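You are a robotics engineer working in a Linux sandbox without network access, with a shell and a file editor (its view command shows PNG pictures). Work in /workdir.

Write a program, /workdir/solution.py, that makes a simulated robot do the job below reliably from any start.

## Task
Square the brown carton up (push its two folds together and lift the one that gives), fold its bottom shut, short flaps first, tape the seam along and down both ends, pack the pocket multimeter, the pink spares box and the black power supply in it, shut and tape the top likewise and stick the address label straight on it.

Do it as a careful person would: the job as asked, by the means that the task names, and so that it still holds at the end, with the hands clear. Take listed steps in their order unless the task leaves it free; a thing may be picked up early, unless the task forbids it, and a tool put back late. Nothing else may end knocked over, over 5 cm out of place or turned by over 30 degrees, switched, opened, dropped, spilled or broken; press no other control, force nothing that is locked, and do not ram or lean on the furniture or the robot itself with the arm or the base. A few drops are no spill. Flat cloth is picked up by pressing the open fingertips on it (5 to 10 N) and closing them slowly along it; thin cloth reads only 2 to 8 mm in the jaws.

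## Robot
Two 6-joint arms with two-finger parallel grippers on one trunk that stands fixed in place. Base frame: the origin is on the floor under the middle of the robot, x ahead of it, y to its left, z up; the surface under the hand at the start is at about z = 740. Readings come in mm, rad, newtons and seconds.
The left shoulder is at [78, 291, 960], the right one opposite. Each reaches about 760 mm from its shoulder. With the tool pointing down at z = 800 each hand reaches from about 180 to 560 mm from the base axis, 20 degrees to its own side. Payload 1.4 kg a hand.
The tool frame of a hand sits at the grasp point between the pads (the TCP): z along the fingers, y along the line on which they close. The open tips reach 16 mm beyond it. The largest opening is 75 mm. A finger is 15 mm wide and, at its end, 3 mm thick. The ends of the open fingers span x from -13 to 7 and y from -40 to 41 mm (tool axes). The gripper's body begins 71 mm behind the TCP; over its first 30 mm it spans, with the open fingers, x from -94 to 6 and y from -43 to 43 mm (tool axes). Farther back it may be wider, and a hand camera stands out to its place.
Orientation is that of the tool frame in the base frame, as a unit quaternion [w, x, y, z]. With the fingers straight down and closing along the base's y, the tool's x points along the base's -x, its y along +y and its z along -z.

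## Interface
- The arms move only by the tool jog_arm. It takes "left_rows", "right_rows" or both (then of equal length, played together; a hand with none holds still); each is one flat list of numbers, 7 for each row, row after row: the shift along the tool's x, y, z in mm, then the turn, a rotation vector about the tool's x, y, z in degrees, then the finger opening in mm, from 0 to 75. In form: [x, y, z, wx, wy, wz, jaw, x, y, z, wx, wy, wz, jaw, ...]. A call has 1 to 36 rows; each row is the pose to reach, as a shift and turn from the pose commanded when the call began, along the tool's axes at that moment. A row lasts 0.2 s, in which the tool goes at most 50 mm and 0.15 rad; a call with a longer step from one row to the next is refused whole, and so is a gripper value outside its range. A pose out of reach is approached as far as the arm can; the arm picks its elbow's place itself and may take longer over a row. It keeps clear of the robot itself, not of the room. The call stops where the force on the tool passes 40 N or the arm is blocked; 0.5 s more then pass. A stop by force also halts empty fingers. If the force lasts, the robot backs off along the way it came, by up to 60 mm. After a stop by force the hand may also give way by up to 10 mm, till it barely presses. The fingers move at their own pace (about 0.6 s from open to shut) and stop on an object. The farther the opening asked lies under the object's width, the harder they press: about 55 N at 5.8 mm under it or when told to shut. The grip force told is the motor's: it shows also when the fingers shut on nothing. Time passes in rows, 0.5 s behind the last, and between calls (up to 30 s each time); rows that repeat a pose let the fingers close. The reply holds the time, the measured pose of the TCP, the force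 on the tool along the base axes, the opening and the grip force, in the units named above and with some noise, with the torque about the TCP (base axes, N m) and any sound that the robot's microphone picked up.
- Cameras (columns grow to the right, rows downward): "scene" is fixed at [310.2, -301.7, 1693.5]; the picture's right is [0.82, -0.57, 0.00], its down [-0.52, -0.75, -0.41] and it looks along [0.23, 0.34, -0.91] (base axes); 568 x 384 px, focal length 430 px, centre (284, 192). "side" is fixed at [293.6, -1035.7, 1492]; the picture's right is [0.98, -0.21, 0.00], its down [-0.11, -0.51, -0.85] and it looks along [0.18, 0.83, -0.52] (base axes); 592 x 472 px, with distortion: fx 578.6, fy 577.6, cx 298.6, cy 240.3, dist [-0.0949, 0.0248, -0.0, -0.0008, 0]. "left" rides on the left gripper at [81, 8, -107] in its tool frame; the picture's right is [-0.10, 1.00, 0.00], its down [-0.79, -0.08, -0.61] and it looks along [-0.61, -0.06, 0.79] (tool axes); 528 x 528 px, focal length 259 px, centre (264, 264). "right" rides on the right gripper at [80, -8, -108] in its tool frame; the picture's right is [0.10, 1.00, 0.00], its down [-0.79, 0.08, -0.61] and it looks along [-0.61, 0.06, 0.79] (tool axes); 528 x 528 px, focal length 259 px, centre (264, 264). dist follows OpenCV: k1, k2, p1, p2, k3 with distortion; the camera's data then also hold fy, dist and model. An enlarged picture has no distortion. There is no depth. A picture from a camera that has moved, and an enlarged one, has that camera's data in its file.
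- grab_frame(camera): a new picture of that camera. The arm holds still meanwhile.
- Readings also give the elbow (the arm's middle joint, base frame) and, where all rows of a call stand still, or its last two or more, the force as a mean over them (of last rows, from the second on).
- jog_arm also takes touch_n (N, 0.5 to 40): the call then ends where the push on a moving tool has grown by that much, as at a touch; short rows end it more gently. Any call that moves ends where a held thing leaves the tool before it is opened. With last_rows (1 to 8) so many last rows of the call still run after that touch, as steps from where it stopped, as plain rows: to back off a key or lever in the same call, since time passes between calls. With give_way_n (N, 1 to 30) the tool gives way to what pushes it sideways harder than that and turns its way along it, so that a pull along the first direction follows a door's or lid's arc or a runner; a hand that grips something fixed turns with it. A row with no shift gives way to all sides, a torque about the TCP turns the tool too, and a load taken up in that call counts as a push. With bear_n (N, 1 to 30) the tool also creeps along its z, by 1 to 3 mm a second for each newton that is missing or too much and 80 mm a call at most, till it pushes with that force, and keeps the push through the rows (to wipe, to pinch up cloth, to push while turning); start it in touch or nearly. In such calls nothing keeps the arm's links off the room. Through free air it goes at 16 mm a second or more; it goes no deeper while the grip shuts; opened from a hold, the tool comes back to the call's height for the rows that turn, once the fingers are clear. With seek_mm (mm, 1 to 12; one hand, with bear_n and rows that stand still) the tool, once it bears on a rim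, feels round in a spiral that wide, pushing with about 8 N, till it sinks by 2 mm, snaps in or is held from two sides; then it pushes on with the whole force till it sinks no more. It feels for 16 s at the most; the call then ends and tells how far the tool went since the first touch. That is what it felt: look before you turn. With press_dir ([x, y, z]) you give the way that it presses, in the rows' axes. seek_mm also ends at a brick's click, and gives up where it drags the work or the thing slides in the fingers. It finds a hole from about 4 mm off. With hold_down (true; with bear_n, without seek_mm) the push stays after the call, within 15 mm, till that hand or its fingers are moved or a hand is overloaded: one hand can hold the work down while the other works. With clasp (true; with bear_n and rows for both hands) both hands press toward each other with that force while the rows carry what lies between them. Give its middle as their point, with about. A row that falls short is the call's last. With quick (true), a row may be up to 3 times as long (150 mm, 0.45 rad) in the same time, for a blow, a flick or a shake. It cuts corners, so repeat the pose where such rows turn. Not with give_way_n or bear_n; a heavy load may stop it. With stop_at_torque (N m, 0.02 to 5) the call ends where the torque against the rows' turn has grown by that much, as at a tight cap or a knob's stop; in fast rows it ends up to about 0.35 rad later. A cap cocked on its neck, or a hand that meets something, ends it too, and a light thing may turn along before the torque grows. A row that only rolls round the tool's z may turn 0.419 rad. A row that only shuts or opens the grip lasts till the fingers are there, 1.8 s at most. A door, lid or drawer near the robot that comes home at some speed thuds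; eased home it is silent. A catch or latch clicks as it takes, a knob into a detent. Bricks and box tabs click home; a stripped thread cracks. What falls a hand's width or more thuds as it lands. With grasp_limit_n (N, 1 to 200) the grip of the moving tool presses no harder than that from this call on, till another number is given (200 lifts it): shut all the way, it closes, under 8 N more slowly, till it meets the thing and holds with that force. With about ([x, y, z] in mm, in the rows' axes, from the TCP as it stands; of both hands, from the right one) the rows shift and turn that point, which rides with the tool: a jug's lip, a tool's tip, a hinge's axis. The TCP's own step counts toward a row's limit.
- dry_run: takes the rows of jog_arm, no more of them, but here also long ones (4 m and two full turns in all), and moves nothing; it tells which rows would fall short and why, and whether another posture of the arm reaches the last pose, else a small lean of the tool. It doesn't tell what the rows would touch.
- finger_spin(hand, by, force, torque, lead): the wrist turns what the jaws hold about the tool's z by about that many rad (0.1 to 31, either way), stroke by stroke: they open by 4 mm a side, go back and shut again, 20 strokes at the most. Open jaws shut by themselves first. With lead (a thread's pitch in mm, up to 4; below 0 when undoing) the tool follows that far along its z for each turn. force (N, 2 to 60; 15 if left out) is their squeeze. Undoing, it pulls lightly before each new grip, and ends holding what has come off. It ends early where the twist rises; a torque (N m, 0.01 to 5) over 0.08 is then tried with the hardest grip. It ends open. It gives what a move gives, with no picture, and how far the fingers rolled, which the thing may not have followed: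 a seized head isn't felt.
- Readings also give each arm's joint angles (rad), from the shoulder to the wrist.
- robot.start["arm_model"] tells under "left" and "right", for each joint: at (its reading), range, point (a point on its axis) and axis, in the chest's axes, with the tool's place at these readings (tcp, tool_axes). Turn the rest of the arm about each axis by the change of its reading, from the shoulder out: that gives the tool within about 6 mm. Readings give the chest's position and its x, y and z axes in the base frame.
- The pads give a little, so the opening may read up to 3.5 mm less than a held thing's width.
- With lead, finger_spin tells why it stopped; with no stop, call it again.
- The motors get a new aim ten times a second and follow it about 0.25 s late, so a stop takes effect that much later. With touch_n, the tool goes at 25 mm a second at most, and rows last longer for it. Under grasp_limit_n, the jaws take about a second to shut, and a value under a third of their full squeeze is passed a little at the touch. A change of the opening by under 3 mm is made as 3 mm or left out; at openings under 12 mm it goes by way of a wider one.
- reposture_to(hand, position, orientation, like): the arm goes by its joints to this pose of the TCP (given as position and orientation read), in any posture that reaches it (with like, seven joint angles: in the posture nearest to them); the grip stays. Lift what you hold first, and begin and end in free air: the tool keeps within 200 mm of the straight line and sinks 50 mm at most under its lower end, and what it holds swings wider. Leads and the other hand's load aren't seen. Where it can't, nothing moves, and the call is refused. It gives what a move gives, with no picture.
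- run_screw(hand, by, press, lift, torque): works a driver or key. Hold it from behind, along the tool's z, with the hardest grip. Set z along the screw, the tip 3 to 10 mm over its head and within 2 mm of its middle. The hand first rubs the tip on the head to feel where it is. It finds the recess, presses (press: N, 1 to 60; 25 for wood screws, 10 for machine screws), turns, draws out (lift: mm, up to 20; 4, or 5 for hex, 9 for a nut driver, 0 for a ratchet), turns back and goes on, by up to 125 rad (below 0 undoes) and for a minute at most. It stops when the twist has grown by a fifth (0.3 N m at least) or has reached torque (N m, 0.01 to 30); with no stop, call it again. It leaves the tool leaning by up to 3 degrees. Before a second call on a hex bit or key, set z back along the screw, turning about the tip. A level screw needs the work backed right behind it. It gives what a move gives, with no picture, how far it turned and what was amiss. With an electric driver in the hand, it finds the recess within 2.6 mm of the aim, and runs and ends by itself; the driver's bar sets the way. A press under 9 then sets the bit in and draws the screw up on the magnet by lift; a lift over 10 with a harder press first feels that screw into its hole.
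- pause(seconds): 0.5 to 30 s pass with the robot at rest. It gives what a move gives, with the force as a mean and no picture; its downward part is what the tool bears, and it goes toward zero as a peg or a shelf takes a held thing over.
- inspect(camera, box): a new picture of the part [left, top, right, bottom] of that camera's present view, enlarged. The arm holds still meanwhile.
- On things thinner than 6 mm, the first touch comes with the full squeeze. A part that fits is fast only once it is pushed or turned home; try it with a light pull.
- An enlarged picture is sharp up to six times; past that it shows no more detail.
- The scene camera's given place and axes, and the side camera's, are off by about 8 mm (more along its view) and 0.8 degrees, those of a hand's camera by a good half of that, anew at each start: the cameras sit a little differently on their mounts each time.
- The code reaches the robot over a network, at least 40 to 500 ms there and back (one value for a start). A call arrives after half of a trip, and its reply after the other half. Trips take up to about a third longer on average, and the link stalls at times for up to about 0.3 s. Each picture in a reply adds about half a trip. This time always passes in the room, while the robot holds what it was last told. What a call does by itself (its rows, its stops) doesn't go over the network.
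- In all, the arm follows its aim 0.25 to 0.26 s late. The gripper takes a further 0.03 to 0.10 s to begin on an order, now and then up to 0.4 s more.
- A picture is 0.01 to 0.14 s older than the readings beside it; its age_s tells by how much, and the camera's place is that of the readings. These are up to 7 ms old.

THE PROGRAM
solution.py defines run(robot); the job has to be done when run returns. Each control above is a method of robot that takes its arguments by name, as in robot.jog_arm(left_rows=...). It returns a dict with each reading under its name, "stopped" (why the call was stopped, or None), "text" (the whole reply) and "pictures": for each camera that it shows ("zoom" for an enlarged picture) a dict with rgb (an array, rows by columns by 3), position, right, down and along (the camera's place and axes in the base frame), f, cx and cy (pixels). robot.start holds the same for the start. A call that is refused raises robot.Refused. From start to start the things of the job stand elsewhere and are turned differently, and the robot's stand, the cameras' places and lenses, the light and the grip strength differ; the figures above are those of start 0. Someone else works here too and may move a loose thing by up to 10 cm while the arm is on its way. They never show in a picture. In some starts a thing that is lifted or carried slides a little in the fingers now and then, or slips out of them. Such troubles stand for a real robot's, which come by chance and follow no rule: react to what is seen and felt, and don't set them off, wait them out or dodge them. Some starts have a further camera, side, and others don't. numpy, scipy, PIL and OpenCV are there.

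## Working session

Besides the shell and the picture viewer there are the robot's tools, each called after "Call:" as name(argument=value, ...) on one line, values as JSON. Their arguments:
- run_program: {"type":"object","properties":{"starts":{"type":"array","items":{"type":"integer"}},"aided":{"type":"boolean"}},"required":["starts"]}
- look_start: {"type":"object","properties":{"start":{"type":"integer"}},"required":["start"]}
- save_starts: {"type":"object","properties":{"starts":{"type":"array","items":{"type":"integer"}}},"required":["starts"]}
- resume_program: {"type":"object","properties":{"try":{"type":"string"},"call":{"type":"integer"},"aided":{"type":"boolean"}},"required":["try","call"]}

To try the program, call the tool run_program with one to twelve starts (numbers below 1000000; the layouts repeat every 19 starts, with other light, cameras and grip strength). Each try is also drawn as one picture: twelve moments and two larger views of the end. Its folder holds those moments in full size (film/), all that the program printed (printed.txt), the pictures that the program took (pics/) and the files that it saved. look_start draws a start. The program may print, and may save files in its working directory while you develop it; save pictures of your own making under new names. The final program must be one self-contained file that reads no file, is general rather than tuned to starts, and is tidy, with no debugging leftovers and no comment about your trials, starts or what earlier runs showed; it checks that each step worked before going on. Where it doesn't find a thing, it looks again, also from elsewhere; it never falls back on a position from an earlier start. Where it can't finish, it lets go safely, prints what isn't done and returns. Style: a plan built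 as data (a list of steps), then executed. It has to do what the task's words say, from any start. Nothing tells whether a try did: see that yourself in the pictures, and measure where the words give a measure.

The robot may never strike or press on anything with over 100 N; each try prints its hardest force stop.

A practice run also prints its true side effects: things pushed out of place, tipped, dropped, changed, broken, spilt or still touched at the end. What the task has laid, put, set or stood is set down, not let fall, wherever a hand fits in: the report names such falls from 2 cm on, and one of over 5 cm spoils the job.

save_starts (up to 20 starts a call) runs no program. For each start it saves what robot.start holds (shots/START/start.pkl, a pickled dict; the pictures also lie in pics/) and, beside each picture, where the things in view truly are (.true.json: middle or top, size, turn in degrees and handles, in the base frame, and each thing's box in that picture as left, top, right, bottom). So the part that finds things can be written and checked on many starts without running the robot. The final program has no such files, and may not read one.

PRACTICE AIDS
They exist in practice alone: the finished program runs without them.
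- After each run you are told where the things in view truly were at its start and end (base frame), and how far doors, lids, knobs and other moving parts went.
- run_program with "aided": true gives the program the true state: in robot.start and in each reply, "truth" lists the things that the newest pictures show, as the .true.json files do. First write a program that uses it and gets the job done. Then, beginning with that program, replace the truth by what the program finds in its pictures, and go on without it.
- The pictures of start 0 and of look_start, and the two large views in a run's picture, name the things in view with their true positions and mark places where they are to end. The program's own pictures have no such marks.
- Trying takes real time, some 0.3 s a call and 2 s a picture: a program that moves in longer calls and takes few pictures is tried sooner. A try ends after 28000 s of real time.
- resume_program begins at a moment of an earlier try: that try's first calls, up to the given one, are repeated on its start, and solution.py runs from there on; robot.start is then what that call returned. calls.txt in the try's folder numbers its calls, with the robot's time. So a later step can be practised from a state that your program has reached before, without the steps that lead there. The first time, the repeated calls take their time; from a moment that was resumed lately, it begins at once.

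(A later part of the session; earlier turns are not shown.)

```bash
cd /workdir; sed -n 301,570p src/steps.py
```

```text
    rig.move({"left": tips["left"], "left_push": -UP * 3, "right": tips["right"] + UP * (height + 3.5)}, {"right": tips["right"] + UP * height}, speed=30)
    right.trim()
    rig.move({"right": right.goal - u * 32}, speed=30)
    rig.move({**{h.side: Pose(h.pose.p, h.goal.R) for h in (left, right)}, "right_push": -u * 6, "left_push": u * 5 - UP * 3})
    note("between", norm(right.pose.p - left.pose.p), right.pose.p[2] - left.pose.p[2])
    first = {s: Pose(rig.hands[s].pose.p, tips[s].R) for s in SIDES}

    def key(opened, rocked, force):
        """The carton is opened so far, and rocked up by so much about its lower right corner."""
        a = first["left"] + (u * (1 - cos(rocked)) + UP * sin(rocked)) * LONG
        b = first["right"] + (u * (cos(opened - rocked) - cos(2)) + UP * (sin(opened - rocked) - sin(2))) * WIDE
        push = unit(b.p - a.p) * force
        return {"left": a, "right": b, "left_push": push - UP * 3 * (opened < 40), "right_push": -push}

    rig.move(key(2, 0, 10), speed=70)
    span = norm(right.pose.p - left.pose.p)
    for force in (11, 14, 17, 20):
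        rig.move(key(30, 0, force), speed=60, rest=3)
        note("open", force)
        gave = norm(right.pose.p - left.pose.p) < span - 7
        if gave:
            rig.move(key(50, 0, 13), key(65, 0, 10), key(80, 0, 8), key(95, 10, 8), key(110, 25, 8), key(125, 40, 8), key(137, 52, 8), speed=70)
            rig.pause(25)
            note("far")
            rig.move(key(125, 37, 6), key(110, 20, 3), key(95, 5, 1), key(90, 0, 0), speed=70)
            break
    rig.let_go(*SIDES)
    rig.move({"left": left.goal - u * 8 + UP * 40, "right": right.goal + u * 30 + UP * 15}, speed=80)
    if not gave:
        raise Trouble("the fold did not give")
    job.know_carton(lying(place, ON_FLAPS))
    job.see_carton(*SIDES, afresh=True)
    if abs(job.box.skew) > 15:
        raise Trouble("the carton is not square")


def stand_up(job):
    """Pinch the upper long flap of the lying carton and swing the carton onto its lower end, at the work place."""
    rig, hand = job.rig, job.left
    pinch = Pose((-20, CARD / 2, 56), frame((sin(45), 0, -cos(45)), x=(-cos(45), 0, -sin(45))))
    back = Pose((0, 0, -70))

    def keys():
        box = job.box
        flat = box.flap("far") @ pinch
        ways = [(flat.turned(-box.u, tilt), flat.turned(-box.u, tilt, box.pose @ vec(0, -WIDE / 2, 0))) for tilt in (15, 20, 25, 30, 35)]
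        entry, tipped = next((w for w in ways if hand.room(w[0] @ back, 45, alone=True) > 15 and hand.reach(w[0]) > 0.3), ways[-1])
        return [{"left": entry @ back, "left_jaw": 45}, {"left": entry}, {"left": tipped, "left_jaw": 0}]

    park(job, "right")
    hand.use(ORIGIN)
    _, entry, tipped = job.approach(keys, job.see_carton)
    rig.move(entry, speed=80)
    rig.move(tipped, speed=50, rest=5, grasp_limit_n=20)
    note("pinch", hand.width)
    box = job.box
    start, end = box.flap("far"), Carton(job.work[box.rim], box.rim).flap("far")
    middle = start.toward(end, 0.53)
    middle.p[2] = TABLE + math.hypot(box.rim, WIDE) + 14
    del rig.world["carton"]
    rig.move({"left": middle @ pinch}, {"left": end.turned(end.R[:, 0], 15) @ pinch + UP * 45}, {"left": end @ pinch + UP * 15}, speed=80, turn=25)
    rig.move({"left": end @ pinch - UP * 2}, speed=30)
    note("down", hand.width)
    rig.move({"left": end @ pinch}, {"left_jaw": 30, "rows": 3}, {"left": end @ pinch @ Pose((0, 0, -80))}, speed=80)
    hand.use(TIP)
    job.know_carton(Carton(job.work[box.rim], box.rim, box.skew))
    job.see_carton(*SIDES, afresh=True)


# How a hand pushes a flap: the place on it (along and off its crease), the force, the hand's lean and tilt, and its opening.
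Push = collections.namedtuple("Push", "flap along radius force lean tilt jaw", defaults=(0, 0))


def flap_keys(job, pushes, stages):
    """Keys by which the fingertips of both hands follow their flaps from outside; a stage is the two flaps' angles."""
    keys, box = [], job.box
    for stage, gap in [((0, 0), 45), ((0, 0), 12)] + [(stage, 3) for stage in stages]:
        key, angles = {}, {push.flap: max(angle, box.folded[push.flap]) for push, angle in zip(pushes, stage)}
        for side, s, push in (("right", -1, pushes[1]), ("left", 1, pushes[0])):
            angle, beside = angles[push.flap], job.right.balls(key["right"], 0) if key else None
            face = box.flap(push.flap, angle)
            want = pointing(face @ vec(push.along, CARD + gap, push.radius), box.u * s, min(push.lean, 168 - angle)).turned(box.u, push.tilt)
            key[side] = job.rig.hands[side].ease(want, push.jaw, keys[-1][side] if keys else None, box.bent(**angles).boxes(), beside)
            key[side + "_push"] = -face.R[:, 1] * push.force * min(1, (angle - box.folded[push.flap]) / 28)
            key[side + "_jaw"] = push.jaw
        keys.append(key)
    return keys


def fold(job, keys, name, lag):
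    """Follow two flaps; give up if they keep a hand back by more than lag."""
    for part in (keys[1:4], keys[4:6], keys[6:8], keys[8:]):
        job.rig.move(*part, speed=65, rest=1)
        note("fold")
        if part[-1] is not keys[-1] and max(norm(job.left.miss), norm(job.right.miss)) > lag:
            raise Trouble(f"the {name} flaps are caught")


def fold_short_flaps(job):
    """Both at once, along the carton's longer diagonal to bring it square, and far past flat, as they spring back."""
    rig = job.rig
    stages = [(angle, angle) for angle in (10, 25, 45, 65, 85, 105, 120, 135, 143)]
    keys = job.approach(lambda: flap_keys(job, [Push(name, -1.4 * job.box.skew, 56, 4.0, 33) for name in SIDES], stages), job.follow_carton)
    fold(job, keys, "short", 16)
    rig.pause(12)
    rig.move(*[slack(k) for k in keys[-2:4:-1]], speed=100)
    job.know_carton(Carton(job.box.pose, job.box.rim, left=89, right=88))
    job.see_carton(*SIDES, afresh=True)
    if min(job.box.folded["left"], job.box.folded["right"]) < 70:
        raise Trouble("a short flap still stands up")


def tuck_far_flap(job):
    """The long flaps would catch on short ones that stand proud: keep those down, and bend the far flap over them."""
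    rig = job.rig
    pinch = Pose((-78, CARD / 2, 45), frame((sin(65), 0, -cos(65)), x=(-cos(65), 0, -sin(65))))
    back = Pose((0, 0, -70))

    def keys():
        tips, jaws = pointing(job.box.at(0, -34, -9), job.box.t, 22), job.box.flap("far") @ pinch
        return [{"left": jaws @ back, "left_jaw": 30, "right": tips + UP * 110, "right_jaw": 75},
                {"left": jaws, "right": tips + UP * 35}, {"right": tips, "speed": 40}]

    above, beside, down = job.approach(keys, job.follow_carton)
    bent = lambda angle: job.box.flap("far", angle) @ pinch
    rig.move(beside, down, {"left_jaw": 0, "rows": 5}, speed=80, grasp_limit_n=25)
    note("held", job.left.width)
    rig.move(*[{"left": bent(angle), "left_push": -UP * 3} for angle in (20, 45, 66)], turn=20, rest=25)
    note("tucked")
    rig.move({"left": bent(37), "left_push": UP * 0}, {"left_jaw": 22, "rows": 3}, {"left": bent(37) @ back, "right": above["right"]}, speed=90)
    job.know_carton(job.box.bent(far=36, left=89, right=89))
    job.see_carton(*SIDES, afresh=True)
    if job.box.folded["far"] < 12:
        raise Trouble("the far flap did not bend")


def fold_long_flaps(job):
    """One finger of the left hand lays the far flap flat; the other then backs the far wall while the right hand folds the near flap."""
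    rig, far, near = job.rig, Push("far", -14, 44, 7.6, 48, -22, 62), Push("near", -14, 52, 7.6, 48)
    stages = ((50, 4), (62, 6), (76, 6), (90, 6), (90, 22), (90, 45), (90, 65), (90, 80), (90, 92))
    job.left.use(TIP + vec(0, -far.jaw / 2, 0))
    keys = job.approach(lambda: flap_keys(job, (far, near), stages), job.follow_carton)
    t = job.box.t
    for key in keys[5:]:
        key["left"], key["left_push"] = key["left"] - t * 10 * (key is not keys[5]), -t * (key["right_push"] @ t) - UP * 11
    fold(job, keys, "long", 24)
    rig.pause(10)
    rig.move(*[{"left": a["left"], "right": b["right"], "left_push": UP * 0, "right_push": UP * 0} for a, b in zip(keys[4:1:-1], keys[9:6:-1])],
             raised({"left": keys[2]["left"], "right": keys[7]["right"]}, 25), speed=80)
    job.left.use(TIP)
    job.know_carton(job.box.bent(near=52, far=52))
    job.see_carton(*SIDES, afresh=True)
    if min(job.box.folded["near"], job.box.folded["far"]) < 40:
        raise Trouble("a long flap still stands up")


def hold_flaps(job):
    """Press both long flaps flat with the left hand's open fingers, near the left end."""
    def key(angle, gap, force):
        box = job.box
        _, y, z = box.pose.inv() @ (box.flap("far", angle) @ vec(0, CARD + gap, 56))
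        return {"left": pointing(box.pose @ vec(-70, 0, z), box.u, 45), "left_jaw": 2 * y - 3, "left_push": -UP * force}

    job.approach(lambda: [{**key(44, 8, 0), **raised(key(44, 8, 0), 40)}], job.follow_carton)
    job.rig.move(key(44, 8, 0), key(52, 2, 0), key(64, 2, 6), key(80, 2, 12), key(90, 2, 15), speed=40)
    job.know_carton(job.box.bent(**dict.fromkeys(job.box.folded, 90)))


def hold_aside(job, passing):
    """Take the left hand off the seam and let it steady the carton from the far side, clear of the roller's passing poses."""
    rig, box, hand = job.rig, job.box, job.left
    swept, others = np.vstack([job.right.balls(pose) for pose in passing]), rig.things("carton", "table")
    holds = [Pose(box.at(x, 57, CARD), rot(fingers, roll) @ frame(fingers, x=-box.u)) for x in (-80, -55) for roll in (-45, -20, 10)
             for fingers in (unit(box.u * a - box.t * b - UP) for a in (0.6, 0.9, 1.2) for b in (0.7, 1.0))]
    hold = max(holds, key=lambda pose: min(hand.reach(pose) / 0.25, apart(hand.balls(pose, 0), swept) / 15,
                                           clearance(hand.balls(pose, 0), others) / 12))
    rig.move({"left": hand.goal + UP * 8, "left_push": UP * 0}, {"left": hand.goal + UP * 35 - box.u * 15}, speed=60)
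    rig.travel("left", hold + UP * 35, 0)
    rig.move({"left": hold - UP * 3}, {"left_push": -UP * 19}, speed=50)


def roller_at(box, x, z, tilt):
    """The roller's pose in the plane of the seam; at tilt 0 the gun's nose points down, at more toward the carton's left."""
    return Pose(box.at(x, 0, z), frame(-box.t, x=-UP * cos(tilt) - box.u * sin(tilt)))


def tape(job):
    """One strip: up the right end, along the seam and down the left end."""
    rig, gun = job.rig, job.right
    wall, top, leg = LONG / 2 + CARD + 12, CARD + 12, -46 if job.taped else -51

    def key(x, z, tilt, push=(0, 0)):
        return {"right": roller_at(job.box, x, z, tilt), "right_push": job.box.u * push[0] + UP * push[1]}

    def roll(*keys):
        rig.move(*keys, speed=40, rest=1)
        x, y, z = job.box.pose.inv() @ gun.pose.p - UP * job.box.rim
        note("tape", vec(x, y, z))
        return x, z

    lay_gun_ready(job)
    pick_up(job, gun, GUN, handle_grip())
    rig.travel("right", roller_at(job.box, wall + 50, 20, 12))
    hold_flaps(job)
    job.see_held(gun)
    roll(key(wall + 30, leg, 12), key(wall + 8, leg, 12))
    roll(key(wall - 4, leg, 12), key(wall - 4, leg, 12, (-5, 0)))
    roll(key(wall - 4, -16, 12, (-5, 0.7)), key(wall - 4, -5, 12, (-4, 1)))
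    roll(key(wall, 0, 12, (-1, 1)), key(wall - 3, top, 10, (-0.5, 0.5)), key(104, top + 5, 8))
    for _ in range(3):
        if norm(gun.miss) > 4:
            gun.trim()
            roll(key(104, top + 5, 8))
    roll(key(104, top - 2, 8), key(104, top - 2, 8, (0, -8)))
    gun.bias = np.zeros(6)
    roll(key(85, top, 3, (-1.3, -9)))
    roll(key(55, top, -5, (-1.3, -9)), key(10, top, -10, (-1.3, -9)))
    hold_aside(job, [key(*k)["right"] for k in ((15, top, -10), (-45, top, -28), (-90, top, -50), (-wall, top, -58), (-wall, leg, -58))])
    _, on_top = roll(key(-45, top, -28, (-1.5, -9)), key(-90, top, -50, (-1.5, -7)))
    for x in range(-98, -190, -7):
        if roll(key(x, top, -58, (-1.5, -7)))[1] < on_top - 10:
            break
    roll(key(-3 - wall, -14, -58), key(2 - wall, -14, -58, (6.5, 0)))
    roll(key(2 - wall, leg, -58, (6.5, 0)))
    roll(key(-wall - 15, leg - 2, -50), key(-wall - 30, leg - 4, -30), key(-wall - 80, leg - 4, -20))
    rig.move({"left": job.left.goal + UP * 10, "left_push": UP * 0}, {"left": job.left.goal @ Pose((0, 0, -60))}, speed=80)
    park(job, "left")
    rig.move({"right": gun.goal + UP * 110}, speed=120)
    put_down(job, gun, job.places[GUN])
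    check_tape(job)
    job.taped.add(job.box.rim)


def check_tape(job):
    """Each hand looks at its end of the carton: there has to be tape all along the seam and down both ends."""
    seen = collections.defaultdict(list)
    for _ in range(3):
        for side, s, askew in zip(SIDES, (-1, 1), ((-35, 35), (-62, -30))):
            job.step_back(side, job.box.at(s * LONG / 2, 0, -20), 240, (35, 65), bearing(-s * job.box.u) + vec(*askew))
        job.see_carton(*SIDES)
        box = job.box
        parts = {"seam": ([box.at(x, 0, CARD) for x in range(-98, 99, 14)], UP),
                 **{side + " end": ([box.at(s * (LONG / 2 + CARD + 3), 0, z) for z in (-14, -23, -32)], s * box.u) for side, s in zip(SIDES, (-1, 1))}}
        for view, (name, (points, outward)) in itertools.product([job.snapshot(side) for side in SIDES], parts.items()):
            seen[name].append(tape_shows(view, box, np.array(points), outward))
        best = {name: np.fmax.reduce(rows) for name, rows in seen.items()}
        note("orange", *(v * 10 for v in best.values()))
        if all(np.all(v > 0.14) for v in best.values()):
            return
    for name, v in best.items():
        if np.any(v < 0.14):
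            raise Trouble(f"there is tape missing on the {name}")


CLASP_AXES = {"left": pointing(UP, vec(1, 0, 0), 66).R, "right": frame((-0.75, 0.5, -0.45), x=(-0.25, -0.8, -0.55))}


def clasp_keys(job, stages):
    """Keys for the closed fingertips of both hands at the carton's end walls; a stage is (carton, point on its axis, gap, force).
    The rest of each hand keeps clear of the plane of its wall."""
    keys = []
    for box, point, gap, force in stages:
        key, half = {}, LONG / 2 + CARD + max(gap, 2)
        swept = [block(Pose(point, box.place.R), (-half, half), (-165, 165), (-165, 165))]
        for side, s in zip(SIDES, (1, -1)):
            want = Pose(point - box.u * s * half, box.place.R @ CLASP_AXES[side])
            want = job.rig.hands[side].ease(want, 0, keys[-1][side] if keys else None, swept)
            key[side], key[side + "_push"] = want - box.u * s * min(gap - 2, 0), box.u * s * force
        keys.append(key)
    return keys
```

```bash
cd /workdir; sed -n 571,816p src/steps.py
```

```text
def slide_carton(job):
    """Clasp the standing carton by its ends and slide it to the work place."""
    moved = lambda part: job.box.moved(job.box.pose.toward(job.work[job.box.rim], part))
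    stages = ((0, 40, 0), (0, 15, 0), (0, -4, 0), *((k / 4, -4, 6) for k in range(5)), (1, 0, 0), (1, 30, 0))
    keys = job.approach(lambda: clasp_keys(job, [(moved(part), moved(part).at(0, 0, -40), *rest) for part, *rest in stages]), job.see_carton)
    job.rig.move(*keys[1:-2], speed=40, turn=15)
    for hand in (job.left, job.right):
        hand.trim(moved(1).u)
    job.rig.move(keys[-3], rest=3)
    note("slid")
    job.left.bias = job.right.bias = np.zeros(6)
    job.rig.move(*keys[-2:], speed=60)
    job.know_carton(moved(1))
    job.see_carton(*SIDES, afresh=True)


def lay_down(job):
    """Clasp the carton off its middle and lift it: it swings between the fingertips, and is set down with its taped end away."""
    rig, clasp, others = job.rig, vec(0, -40, 113), job.rig.things("carton", "table")
    outline = np.vstack([fence(LONG, HIGH + FLAP, z, 4) - (0, FLAP / 2, 0, 0) for z in (10, 80, 160)])
    spots = [level(job.work[ON_BOTTOM] @ vec(0, ahead, 0), yaw) for ahead in range(0, 71, 10) for yaw in (-56, -62, -68)]
    end = lying(max(spots, key=lambda s: min(clearance(carried_along(s, outline), others), 20) - abs(s.p[0] - 470) / 8
                    - abs(bearing(s.R[:, 0]) + 62) / 3), ON_BOTTOM)

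    def stage(part, height, gap=-4, force=8):
        first, last = job.box.pose @ clasp, end.pose @ vec(0, -clasp[1], ON_BOTTOM + FLAP - clasp[2])
        point = (first + (last - first) * part) * vec(1, 1, 0) + UP * (TABLE + height)
        return job.box.moved(job.box.place.toward(end.place, part)), point, gap, force

    stages = ((0, 113, 40, 0), (0, 113, 15, 0), (0, 113, -4, 0), (0, 113), (0.15, 140), (0.35, 170), (0.5, 180), (0.75, 150), (1, 117),
              (1, 117, 0, 0), (1, 120, 30, 0))
    keys = job.approach(lambda: clasp_keys(job, [stage(*s) for s in stages]), job.follow_carton)
    for part in (keys[1:4], keys[4:5], keys[5:7], keys[7:9], keys[9:]):
        rig.move(*part, speed=50, turn=20, rest=3)
        note("roll")
    unturned = job.box.moved(end.place)
    job.know_carton(end)
    job.see_carton(*SIDES, afresh=True, or_else=[Carton(end.place, ON_BOTTOM), unturned])


# Where an item goes on the carton's floor, how it is gripped for that, and how far the hand tilts to fit in between the flaps.
Slot = collections.namedtuple("Slot", "x y lean along tilt")
SLOTS = {METER: Slot(3, 7, 0, 0, 11), SPARES: Slot(-38, 31, -8, 26, 19), SUPPLY: Slot(58, 31, 32, 0, 18)}


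def packing_grips(name):
    return [item_grip(name, SLOTS[name].lean, SLOTS[name].along, turn=turn) for turn in (0, 180)]


def packing_grip(job, name, place):
    return max(((grip_room(job.right, name, place @ g), g) for g in packing_grips(name)), key=lambda g: g[0])


def over_floor(job, x, y, z, tilt):
    return job.box.pose @ Pose((x, y, 2 * CARD + z), rot((1, 0, 0), tilt))


def look_inside(job, name):
    """Look down into the carton for an item; tells whether it is to be seen there."""
    job.approach(lambda: [{"right": over_floor(job, 8, 0, 205, 10) @ pointing(UP * 0, vec(1, 0, 0), -8), "right_jaw": 75}], job.see_carton)
    place = job.box.place
    others = job.box.boxes() + [INSIDE_LOOKS[n].at(place @ p).boxes[0] for n, p in job.packed.items() if n != name]
    sighting = locate([job.snapshot("right")], INSIDE_LOOKS[name], place @ job.packed.get(name, ORIGIN), 90, 90, others)
    if sighting.sure:
        job.packed[name] = place.inv() @ sighting.found
        job.doubted.discard(name)
        job.rig.world.pop(name, None)
        note("inside", job.packed[name].p[:2], bearing(job.packed[name].R[:, 0]))
    return sighting.sure


def hand_over(job, name):
    """Bring an item to where the right hand can grip it for packing; if need be, first to where that hand gets at it at all."""
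    ways = [grip for hand, grip in item_ways(job, name, (0, 12, -12), (0, 15, -15, 30, -30, 45, -45)) if hand is job.right]
    handy = [lambda spot, least=least: packing_grip(job, name, spot)[0] > least for least in (1.8, 1.3)]
    within_reach = lambda spot: any(grip_room(job.right, name, spot @ grip) > 1.7 for grip in ways)
    for _ in range(4):
        if packing_grip(job, name, job.places[name])[0] > 1:
            return
        if not (shift_item(job, name, *handy) or shift_item(job, name, within_reach) or drag_item(job, name)):
            break
    raise Trouble(f"the {name} is out of reach")


def pack(job, name):
    """The right hand lays an item on the carton's floor."""
    rig, hand, slot, width = job.rig, job.right, SLOTS[name], ITEMS[name][1]
    hand_over(job, name)
    grip = packing_grip(job, name, job.places[name])[1]
    pick_up(job, hand, name, grip)
    turn = level((0, 0, 0), 0 if grip.R[0, 0] < 0 else 180)
    key = lambda height: {"right": over_floor(job, slot.x, slot.y, height + width / 2 * sin(slot.tilt), slot.tilt) @ turn}
    job.approach(lambda: [key(190)], job.follow_carton)
    job.see_held(hand)
    if max(np.divide(grip.gap(hand.tool.inv()), (14, 12))) > 1:
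        raise Trouble(f"the {name} has slid in the fingers")
    rig.move(key(180), key(55), speed=70)
    note("in")
    if norm(hand.miss) > 10:
        raise Trouble("the hand is caught in the carton")
    rig.go(key(2), touch_n=15)
    note("down", hand.width)
    if not job.still_holds(hand):
        raise Trouble(f"the {name} has slipped out of the fingers")
    release(job, hand, width + 8)
    rig.move({"right": hand.goal + UP * 185}, speed=90)
    note("out")
    hand.use(TIP)
    job.packed[name] = Pose((slot.x, slot.y, 0))
    job.doubted.discard(name)
    look_inside(job, name)


def meter_is_aside(job):
    place = job.packed[METER]
    return len(job.packed) > 1 or max((place @ rectangle(*ITEMS[METER]))[:, 1]) < -9


def push_meter_aside(job):
    """The hand gets down only in the far half of the carton: push the multimeter to the near wall, at last by opening the fingers."""
    def keys():
        y = np.clip(job.packed[METER].p[1], -30, 10)
        stages = ((y + 44, 195, 0), (y + 44, 11, 0), (10, 11, 0), *((10, 11, jaw) for jaw in (14, 26, 38, 48)), (12, 195, 30))
        return [{"right": over_floor(job, 3, y, z, 9 + y / 4) @ pointing(UP * 0, vec(1, 0, 0), 0), "right_jaw": jaw, "rows": 2}
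                for y, z, jaw in stages]

    _, down, *pushes, out = job.approach(keys, job.follow_carton)
    job.rig.move(down, speed=70)
    note("beside")
    job.rig.move(*pushes, speed=25)
    note("pushed")
    job.rig.move(out, speed=90)
    if not look_inside(job, METER):
        raise Trouble("the multimeter is not to be seen in the carton")


def label_grip(swing, camera):
    """The fingertips in the label's axes, above and below the end that stands out from the feeder."""
    return PINCH @ level((0, 0, 0), swing) @ Pose((0, 0, 0), frame((0, 1, 0), x=(camera, 0, 0)))


def label_place(box):
    """Where the label's pinched end belongs: it lies along the seam, on the far flap."""
    return Pose(box.at(PINCH.p[1], 31, CARD), frame(UP, y=box.u))


def laying(box, slope, pitch):
    """The label's pinched end, pitched down, while its free end is at its place; the line between them has this slope."""
    return (label_place(box) + box.u * (97 - 95.5 * cos(slope)) + UP * 95.5 * sin(slope)).turned(box.t, pitch)


def laying_pitch(job, tool):
    """The least pitch at which the left hand can lay the label that it holds at this point, or None."""
    hand = job.left
    for pitch in range(25, 51, 5):
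        poses = [laying(job.box, slope, pitch) @ tool.inv() @ hand.tool + UP * 25 * (slope > 40) for slope in (pitch / 5 + 4, 60)]
        if all(hand.reach(p) > 0.17 and clearance(arm_balls("left", p @ hand.tool.inv(), 0), job.rig.things()) > 6 for p in poses):
            return pitch


def take_label(job):
    rig, hand, tools = job.rig, job.left, []

    def keys():
        place, ways = job.places[LABEL], itertools.product(range(15, 71, 5), range(-45, 31, 15), (-1, 1))
        for pitch, swing, camera in sorted(ways, key=lambda way: way[0] + abs(way[1]) / 2):
            tips, jaw = place @ label_grip(swing, camera).turned((-1, 0, 0), pitch), 18 + pitch / 2
            shifts = (0, 18 - 18 * cos(pitch), 18 * sin(pitch)), (0, 10, 45), (0, 0, 120)
            poses = [tips @ Pose((0, 0, -45)), tips, *(tips + place.R @ shift for shift in shifts)]
            tools.append(TIP @ label_grip(swing, camera).inv() @ PINCH)
            if all(hand.reach(p) > 0.17 and hand.room(p, jaw, but=(LABEL,), alone=True) > 8 for p in poses) and laying_pitch(job, tools[-1]):
                note("way", pitch, swing, camera, laying_pitch(job, tools[-1]))
                return [{"left": p, "left_jaw": jaw * (k < 2)} for k, p in enumerate(poses)]
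        raise Trouble("the label is out of reach")

    _, around, shut, *peeled = job.approach(keys, lambda _: job.see(LABEL, "right", afresh=True))
    job.doubted.add(LABEL)
    rig.move(around, speed=40, rest=0)
    rig.move(shut, speed=20, rest=5, grasp_limit_n=HOLDS[LABEL].force)
    note("pinched", hand.width)
    park(job, "right")
    rig.move(*peeled, speed=40)
    rig.world["feeder"] = rig.world[LABEL][:1]
    job.hold(hand, LABEL, PINCH @ tools[-1].inv())
    job.doubted.discard(LABEL)


def dab(job, along, across=0, jaw=0, tilt=0):
    """Keys by which the right hand presses straight down on the label; rubbing would drag the carton along."""
    hand, box = job.right, job.box
    poses = [pointing(label_place(box) @ vec(across, along, 2), box.t, lean).turned(box.t, tilt) for lean in range(0, 40, 5)]
    pose = next((p for p in poses if hand.reach(p + UP * 60) > 0.25), poses[-1])
    return [{"right": pose + UP * 12, "right_jaw": jaw}, {"right": pose - UP * 4, "speed": 40},
            {"right_push": -UP * 8, "rows": 2}, {"rows": 4}, {"right_push": UP * 0, "rows": 2}, {"right": pose + UP * 12}]


def lay_label(job):
    """Set the label's free end down first and lay the rest after it; the right hand holds it while the left slips out."""
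    rig, hand = job.rig, job.left

    def keys():
        pitch = laying_pitch(job, hand.tool) or 40
        way = [laying(job.box, slope, pitch) for slope in np.linspace(pitch + 18, pitch / 5, 6)]
        return [{"left": pose} for pose in (way[0] + UP * 30, *way)]

    def see(_):
        job.step_back("right", hand.goal @ vec(0, 50, -30), 260, (15, 45))
        job.see_label_held()
        return job.see_carton("right")

    _, above, *down = job.approach(keys, see)
    far, middle = dab(job, 80, tilt=15), dab(job, 47, tilt=15)
    rig.travel("right", far[0]["right"] + UP * 40 + job.box.u * 20, 0)
    rig.move(above, speed=50)
    hand.trim()
    rig.move(*down, speed=30)
    note("laid")
    rig.move(*far, *middle[:4], speed=70)
    note("pressed")
    dsnap("pressed")
    hand.held = hand.carried = None
    job.labelled = 1
    rig.move({"left": hand.goal + UP * 6, "left_jaw": 14, "rows": 4}, {"left": hand.goal @ Pose((0, -60, 6))}, speed=25)
    hand.use(TIP)
    rig.move(*middle[4:], speed=70)
    note("away")


def press_label(job):
    """Press the label down, along its middle and its edges, and see that it lies flat and straight."""
    park(job, "left")
    job.approach(lambda: [raised(dab(job, 40)[0], 70)], job.see_carton)
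    for across in (0, -26, 26):
        job.rig.move(*(key for along in (78, 40, 2) for key in dab(job, along, across, 18)), speed=70)
        note("dabbed")
    for side in SIDES:
        job.step_back(side, job.box.at(), 270, (30, 50))
    job.see_carton(*SIDES)
    place = label_place(job.box)
    sighting, bends = locate_label([job.snapshot(side) for side in SIDES], place, 0)
    note("label", sighting.edges * 100, (place.inv() @ sighting.found).p, np.degrees(rotvec(place.R.T @ sighting.found.R)), bends)
    if not sighting.sure or max(np.abs(bends)) > 6 or max(np.divide(place.gap(sighting.found), (15, 6))) > 1:
        raise Trouble("the label does not lie flat and straight")
    job.labelled = 2
```

```bash
cd /workdir; cat src/rig.py
```

```text
class Trouble(Exception):
    """A step did not work out."""


class Pose:
    def __init__(self, p, R=np.eye(3)):
        self.p, self.R = np.array(p, float), np.array(R, float)

    def __matmul__(self, other):
        if isinstance(other, Pose):
            return Pose(self.p + self.R @ other.p, self.R @ other.R)
        return np.asarray(other, float) @ self.R.T + self.p

    def __add__(self, shift):
        return Pose(self.p + shift, self.R)

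    def __sub__(self, shift):
        return Pose(self.p - shift, self.R)

    def inv(self):
        return Pose(-self.R.T @ self.p, self.R.T)

    def toward(self, other, t):
        return Pose(self.p + (other.p - self.p) * t, self.R @ from_rotvec(rotvec(self.R.T @ other.R) * t))

    def turned(self, axis, deg, about=None):
        about = self.p if about is None else about
        Q = rot(axis, deg)
        return Pose(about + Q @ (self.p - about), Q @ self.R)

    def gap(self, other):
        """Distance (mm) and angle (degrees) to another pose."""
        return norm(other.p - self.p), math.degrees(norm(rotvec(self.R.T @ other.R)))


ORIGIN, TIP = Pose((0, 0, 0)), Pose((3, 0, 16))
SPRINGS = vec(330, 280, 250, 11.5, 14, 10)
PLAY = np.radians(vec(0.035, 0.035, 0.035, 0.4, 0.4, 0.4))
FOOT_LEAN = np.radians(vec(0, -0.85, 0))
SWEEP = vec(500, 500, 400, 260, 200, 120)


def shoulder(side):
    return vec(60, 300 if side == "left" else -300, 960)


def pose_for(side, q):
    """The pose of the TCP at these joint angles."""
    s = 1.0 if side == "left" else -1.0
    r, n = heading(math.degrees(-s * q[0])), heading(math.degrees(-s * q[0]) + 90)
    fore, pitch, yaw = q[1] + q[2] - FORE_BEND, q[1] + q[2] + q[3], s * (q[4] - math.pi / 2)
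    link = r * math.sin(pitch) + UP * math.cos(pitch)
    w = (shoulder(side) + r * (20 + UPPER * math.sin(q[1]) + FORE * math.sin(fore))
         + UP * (UPPER * math.cos(q[1]) + FORE * math.cos(fore)) + link * WRIST)
    z = link * math.cos(yaw) + n * math.sin(yaw)
    x0 = cross(n, link)
    x = x0 * math.cos(q[5]) - s * cross(z, x0) * math.sin(q[5])
    return Pose(w + z * HAND + x * CRANK, np.column_stack([x, cross(z, x), z]))


def own_weight(side, q):
    """The torques (N m) that the arm's own weight puts on its joints."""
    s = 1.0 if side == "left" else -1.0
    upper, fore, pitch = UPPER * math.sin(q[1]), FORE * math.sin(q[1] + q[2] - FORE_BEND), q[1] + q[2] + q[3]
    yaw = s * (q[4] - math.pi / 2)
    hand = (WRIST + 50 * math.cos(yaw)) * math.sin(pitch)
    return vec(0, 2.95 * upper + 1.72 * fore + hand, 1.72 * fore + hand, hand, 50 * s * math.sin(yaw) * math.cos(pitch), 0) / 102


def jacobian(side, q, tool=TIP):
    """Shift (m) and turn (rad) of the working point for a radian of each joint."""
    at, columns = pose_for(side, q) @ tool, []
    for k in range(6):
        near = pose_for(side, q + np.eye(6)[k] * 1e-4) @ tool
        D = near.R @ at.R.T
        columns.append(vec(*(near.p - at.p) / 1000, D[2, 1], D[0, 2], D[1, 0]) / 1e-4)
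    return np.column_stack(columns)


class Flaws:
    """How an arm differs from its readings: the joints' zeros, the place of its foot and the slip of its camera."""
    SPREAD = vec(0.012, 0.012, 0.015, 0.05, 0.025, 0.03, 11, 3, 3, 0.005, 0.005, 0.004, 3, 3, 9, 0.006, 0.006, 0.006)

    def __init__(self, side, x=np.zeros(18)):
        x, foot = x * self.SPREAD, Pose(shoulder(side))
        self.side, self.zero, self.slip = side, x[:6], Pose(x[12:15], from_rotvec(x[15:]))
        self.base = foot @ Pose(x[6:9], from_rotvec(x[9:12] + FOOT_LEAN)) @ foot.inv()

    def true(self, read, strain=lambda q: 0.0):
        """The TCP as it truly is when the motors tell read."""
        q = joints_for(self.side, read.p, read.R)[0] + self.zero
        return self.base @ pose_for(self.side, q + PLAY * (own_weight(self.side, q) - strain(q)))

    def joints(self, tcp):
        """The true joint angles for a pose of the TCP, and the room left to their limits."""
        tcp = self.base.inv() @ tcp
        return joints_for(self.side, tcp.p, tcp.R, self.zero)


class Hand:
    """One arm: its working point (tool), where that is to be (goal) and what it is to exert there (push)."""

    def __init__(self, side, rig):
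        self.side, self.rig = side, rig
        self.tool, self.load, self.held, self.carried = TIP, None, None, None
        self.flaws, self.push, self.bias = Flaws(side), np.zeros(3), np.zeros(6)
        self.aim, self.goal, self.astray = self.read, self.pose, False
        self.jaw = float(np.clip(self.width, 0, 75))

    @property
    def other(self):
        return self.rig.right if self is self.rig.left else self.rig.left

    @property
    def read(self):
        """The TCP as the motors tell it."""
        return Pose(self.rig.now[self.side + "_position"], from_quat(self.rig.now[self.side + "_orientation"]))

    @property
    def pose(self):
        """The working point as it truly is."""
        return self.flaws.true(self.read, lambda q: self.strain(q, self.push)) @ self.tool

    @property
    def width(self):
        return self.rig.now[self.side + "_grip_width"]

    @property
    def force(self):
        return np.array(self.rig.now[self.side + "_force"])

    @property
    def miss(self):
        return self.pose.p - self.goal.p

    def use(self, tool, load=None):
        """Work with another point of the hand; load is the weight (N) it carries and its place from that point."""
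        self.goal = self.goal @ self.tool.inv() @ tool
        self.tool, self.load, self.bias = tool, load, np.zeros(6)

    def joints(self, pose):
        return self.flaws.joints(pose @ self.tool.inv())[0]

    def posed(self, q):
        return self.flaws.base @ pose_for(self.side, q) @ self.tool

    def reach(self, pose):
        return self.flaws.joints(pose @ self.tool.inv())[1]

    def balls(self, pose=None, jaw=None):
        return arm_balls(self.side, (pose or self.goal) @ self.tool.inv(), self.jaw if jaw is None else jaw, self.carried)

    def room(self, pose, jaw=None, but=(), alone=False):
        """How far the arm would be from the things around it and, unless alone, from the other arm."""
        balls = self.balls(pose, jaw)
        room = clearance(balls, self.rig.things(*but))
        room = min(room, np.min(balls[:-FOREARM_BALLS, 0] - balls[:-FOREARM_BALLS, 3]) - TRUNK_FRONT)
        return room if alone else min(room, apart(balls, self.other.balls()) - 10)

    def ease(self, pose, jaw, near, carton, beside=None):
        """Turn a pose about its working point no more than it takes to be in reach and clear of things and of the balls beside it."""
        boxes = [b for b in self.rig.things("carton") + carton if b.distance(pose.p) < 420]
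        turned = lambda w: Pose(pose.p, pose.R @ from_rotvec(w))

        def lacks(w):
            balls = self.balls(turned(w), jaw)
            need = np.minimum(0.16 * np.linalg.norm(balls[:, :3] - pose.p, axis=1) - 4, 10) + balls[:, 3]
            rooms = [b.distance(balls[:, :3]) for b in boxes]
            if beside is not None:
                rooms.append(np.min(cdist(balls[:, :3], beside[:, :3]) - beside[:, 3], axis=1))
            return np.concatenate([w * 12, [150 * max(0.0, 0.17 - self.reach(turned(w)))], np.maximum(need - np.min(rooms, axis=0), 0)])

        first = np.zeros(3) if near is None else rotvec(pose.R.T @ near.R)
        return turned(least_squares(lacks, first, x_scale=0.1, max_nfev=25, ftol=1e-3).x)

    def strain(self, q, push):
        """The joint torques that it takes to exert push and to bear the load."""
        if not self.load and not push.any():
            return np.zeros(6)
        weight, place = self.load or (0.0, np.zeros(3))
        torque = cross((pose_for(self.side, q) @ self.tool).R @ place / 1000, UP * weight)
        return jacobian(self.side, q, self.tool).T @ vec(*push + UP * weight, *torque)

    def command(self, goal, push):
        """The TCP pose to ask for, so that the springy joints leave the working point at goal."""
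        q = self.joints(goal)
        give = self.strain(q, push) * (1 / SPRINGS + PLAY) - PLAY * own_weight(self.side, q)
        return pose_for(self.side, q - self.flaws.zero + self.bias + give)

    def trim(self, *held, gain=0.9):
        """Correct for what the hand missed its goal by, except along the directions in which something holds it."""
        for n in held:
            self.goal = self.goal + n * (n @ self.miss)
        q = self.joints(self.goal)
        J = jacobian(self.side, q, self.tool)
        slip = vec(*-self.miss / 1000, *rotvec(self.goal.R @ self.pose.R.T))
        free = np.eye(6) - sum(np.outer(vec(*n, 0, 0, 0), vec(*n, 0, 0, 0)) for n in held)
        give = free @ (J / SPRINGS) @ J.T @ free
        self.bias = self.bias + gain * J.T @ np.linalg.solve(give + np.eye(6) * 1e-5, free @ slip) / SPRINGS


class Rig:
    """The robot, moved by poses in the base frame."""

    def __init__(self, robot):
        self.robot, self.now = robot, robot.start
        self.left, self.right = Hand("left", self), Hand("right", self)
        self.hands = {"left": self.left, "right": self.right}
        self.world = {"table": [TABLE_TOP], "stand": STAND}

    def things(self, *but):
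        return [box for name, boxes in self.world.items() if name not in but for box in boxes]

    def go(self, *keys, speed=200.0, turn=40.0, rest=2, **options):
        """Move through keys ({side: pose, side_push: force, side_jaw: opening}); returns why it stopped, or None."""
        hands = [h for s, h in self.hands.items() if any(k.startswith(s) for key in keys for k in key)]
        rows = {h.side: [] for h in hands}
        last = {h.side: h.aim for h in hands}
        for key in keys:
            ends = {h.side: (key.get(h.side, h.goal), key.get(h.side + "_push", h.push)) for h in hands}
            gaps = [h.goal.gap(ends[h.side][0]) for h in hands]
            parts = max([1] + [math.ceil(max(d / 120, a / 25)) for d, a in gaps])
            for k in range(1, parts + 1):
                aims = {h.side: h.command(h.goal.toward(ends[h.side][0], k / parts),
                                          h.push + (ends[h.side][1] - h.push) * k / parts) for h in hands}
                step, swing = min(48.0, key.get("speed", speed) * 0.2), min(8.2, key.get("turn", turn) * 0.2)
                n = max([key.get("rows", 1)] + [math.ceil(max(d / step, a / swing) - 1e-6)
                                                for d, a in (last[s].gap(aims[s]) for s in aims)])
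                for h in hands:
                    jaw = key.get(h.side + "_jaw", h.jaw)
                    rows[h.side] += [(last[h.side].toward(aims[h.side], (i + 1) / n), jaw) for i in range(n)]
                last = aims
            for h in hands:
                h.goal, h.push = ends[h.side]
                h.jaw = key.get(h.side + "_jaw", h.jaw)
        return self.play({s: r + r[-1:] * rest for s, r in rows.items()}, **options)

    def move(self, *keys, **options):
        why = self.go(*keys, **options)
        if why:
            raise Trouble(f"a hand was stopped: {why}")

    def play(self, rows, **options):
        for first in range(0, max(len(r) for r in rows.values()), 36):
            args = {}
            for s, r in rows.items():
                back, flat = self.hands[s].aim.inv(), []
                for pose, jaw in r[first:first + 36]:
                    step = back @ pose
                    flat += [*step.p, *np.degrees(rotvec(step.R)), np.clip(jaw, 0, 75)]
                args[s + "_rows"] = [round(float(x), 4) for x in flat]
            self.now = self.robot.jog_arm(**args, **options)
            short = [float(a) + 100 * float(b) for a, b in re.findall(r"short by ([\d.]+) mm and ([\d.]+) rad", self.now["text"])]
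            why = self.now["stopped"] or ("out of reach" if max(short, default=0) > 9 else None)
            for s, r in rows.items():
                hand = self.hands[s]
                hand.astray = hand.astray or bool(why or short)
                hand.aim = hand.read if why else r[first:first + 36][-1][0]
                if why:
                    hand.push, hand.bias = np.zeros(3), np.zeros(6)
                    hand.goal = hand.pose
            if why:
                return why
        return None

    def way(self, side, goal, jaw):
        """Poses that lead the hand to goal through free air: trees grown in the joints from both ends, then straightened."""
        hand, dice = self.hands[side], np.random.default_rng(0)
        jaw = max(jaw, hand.jaw)
        ends = [hand.joints(p) for p in (hand.goal, goal)]
        rooms = [hand.room(p, jaw) - 2 for p in (hand.goal, goal)]
        length = lambda a, b: np.linalg.norm((a - b) * SWEEP, axis=-1)
        steps = lambda a, b: np.linspace(a, b, 2 + int(length(a, b) / 18))[1:]

        def free(q):
            needs = [max(r, r * math.exp(-length(q, e) / 120)) + 0.08 * length(q, e) for r, e in zip(rooms, ends)]
            return hand.room(hand.posed(q), jaw) >= min(22.0, *needs)

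        def grow(tree, to):
            route = min(tree, key=lambda route: length(route[-1], to))
            for q in itertools.takewhile(free, steps(route[-1], to)):
                route = route + [q]
                tree.append(route)
            return route

        trees = [[[q]] for q in ends]
        routes = [grow(trees[0], ends[1]), [ends[1]]]
        for k in itertools.count():
            if length(routes[0][-1], routes[1][-1]) < 1e-6:
                break
            if k > 1500:
                raise Trouble(f"no free way for the {side} hand")
            q = ends[0] + (ends[1] - ends[0]) * dice.uniform() + dice.normal(0, 0.25 + min(k, 300) / 600, 6)
            routes[k % 2] = grow(trees[k % 2], np.clip(q, LIMITS[:, 0] + 0.25, LIMITS[:, 1] - 0.15))
            routes[1 - k % 2] = grow(trees[1 - k % 2], routes[k % 2][-1])
        route = routes[0] + routes[1][-2::-1]
        for _ in range(40 if k else 0):
            i, j = sorted(dice.integers(0, len(route), 2))
            if j > i + 2 and all(free(q) for q in steps(route[i], route[j])):
                route[i + 1:j + 1] = list(steps(route[i], route[j]))
        return [hand.posed(q) for q in route[2:-1:2]] + [goal]

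    def travel(self, side, goal, jaw=None, speed=230.0, **options):
        """Move one hand through free air."""
        hand = self.hands[side]
        jaw = hand.jaw if jaw is None else jaw
        hand.bias = np.zeros(6)
        keys = [{side: p, side + "_push": np.zeros(3), side + "_jaw": jaw} for p in self.way(side, goal, jaw)]
        self.move(*keys, speed=speed, **options)
        if hand.astray:
            with contextlib.suppress(self.robot.Refused):
                self.now = self.robot.reposture_to(hand=side, position=hand.aim.p.tolist(), orientation=to_quat(hand.aim.R),
                                                   like=self.now[side + "_joint angles"])
                hand.astray = False

    def let_go(self, *sides):
        """Stop pushing, and leave the hands where they are."""
        for side in sides:
            self.hands[side].bias = np.zeros(6)
        self.go({**{s: Pose(self.hands[s].pose.p, self.hands[s].goal.R) for s in sides}, **{s + "_push": np.zeros(3) for s in sides}},
                speed=80, rest=0)

    def grip(self, side, opening, **options):
        return self.go({side + "_jaw": opening}, rest=1, **options)

    def pause(self, seconds=0.5):
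        self.now = self.robot.pause(seconds=seconds)
```

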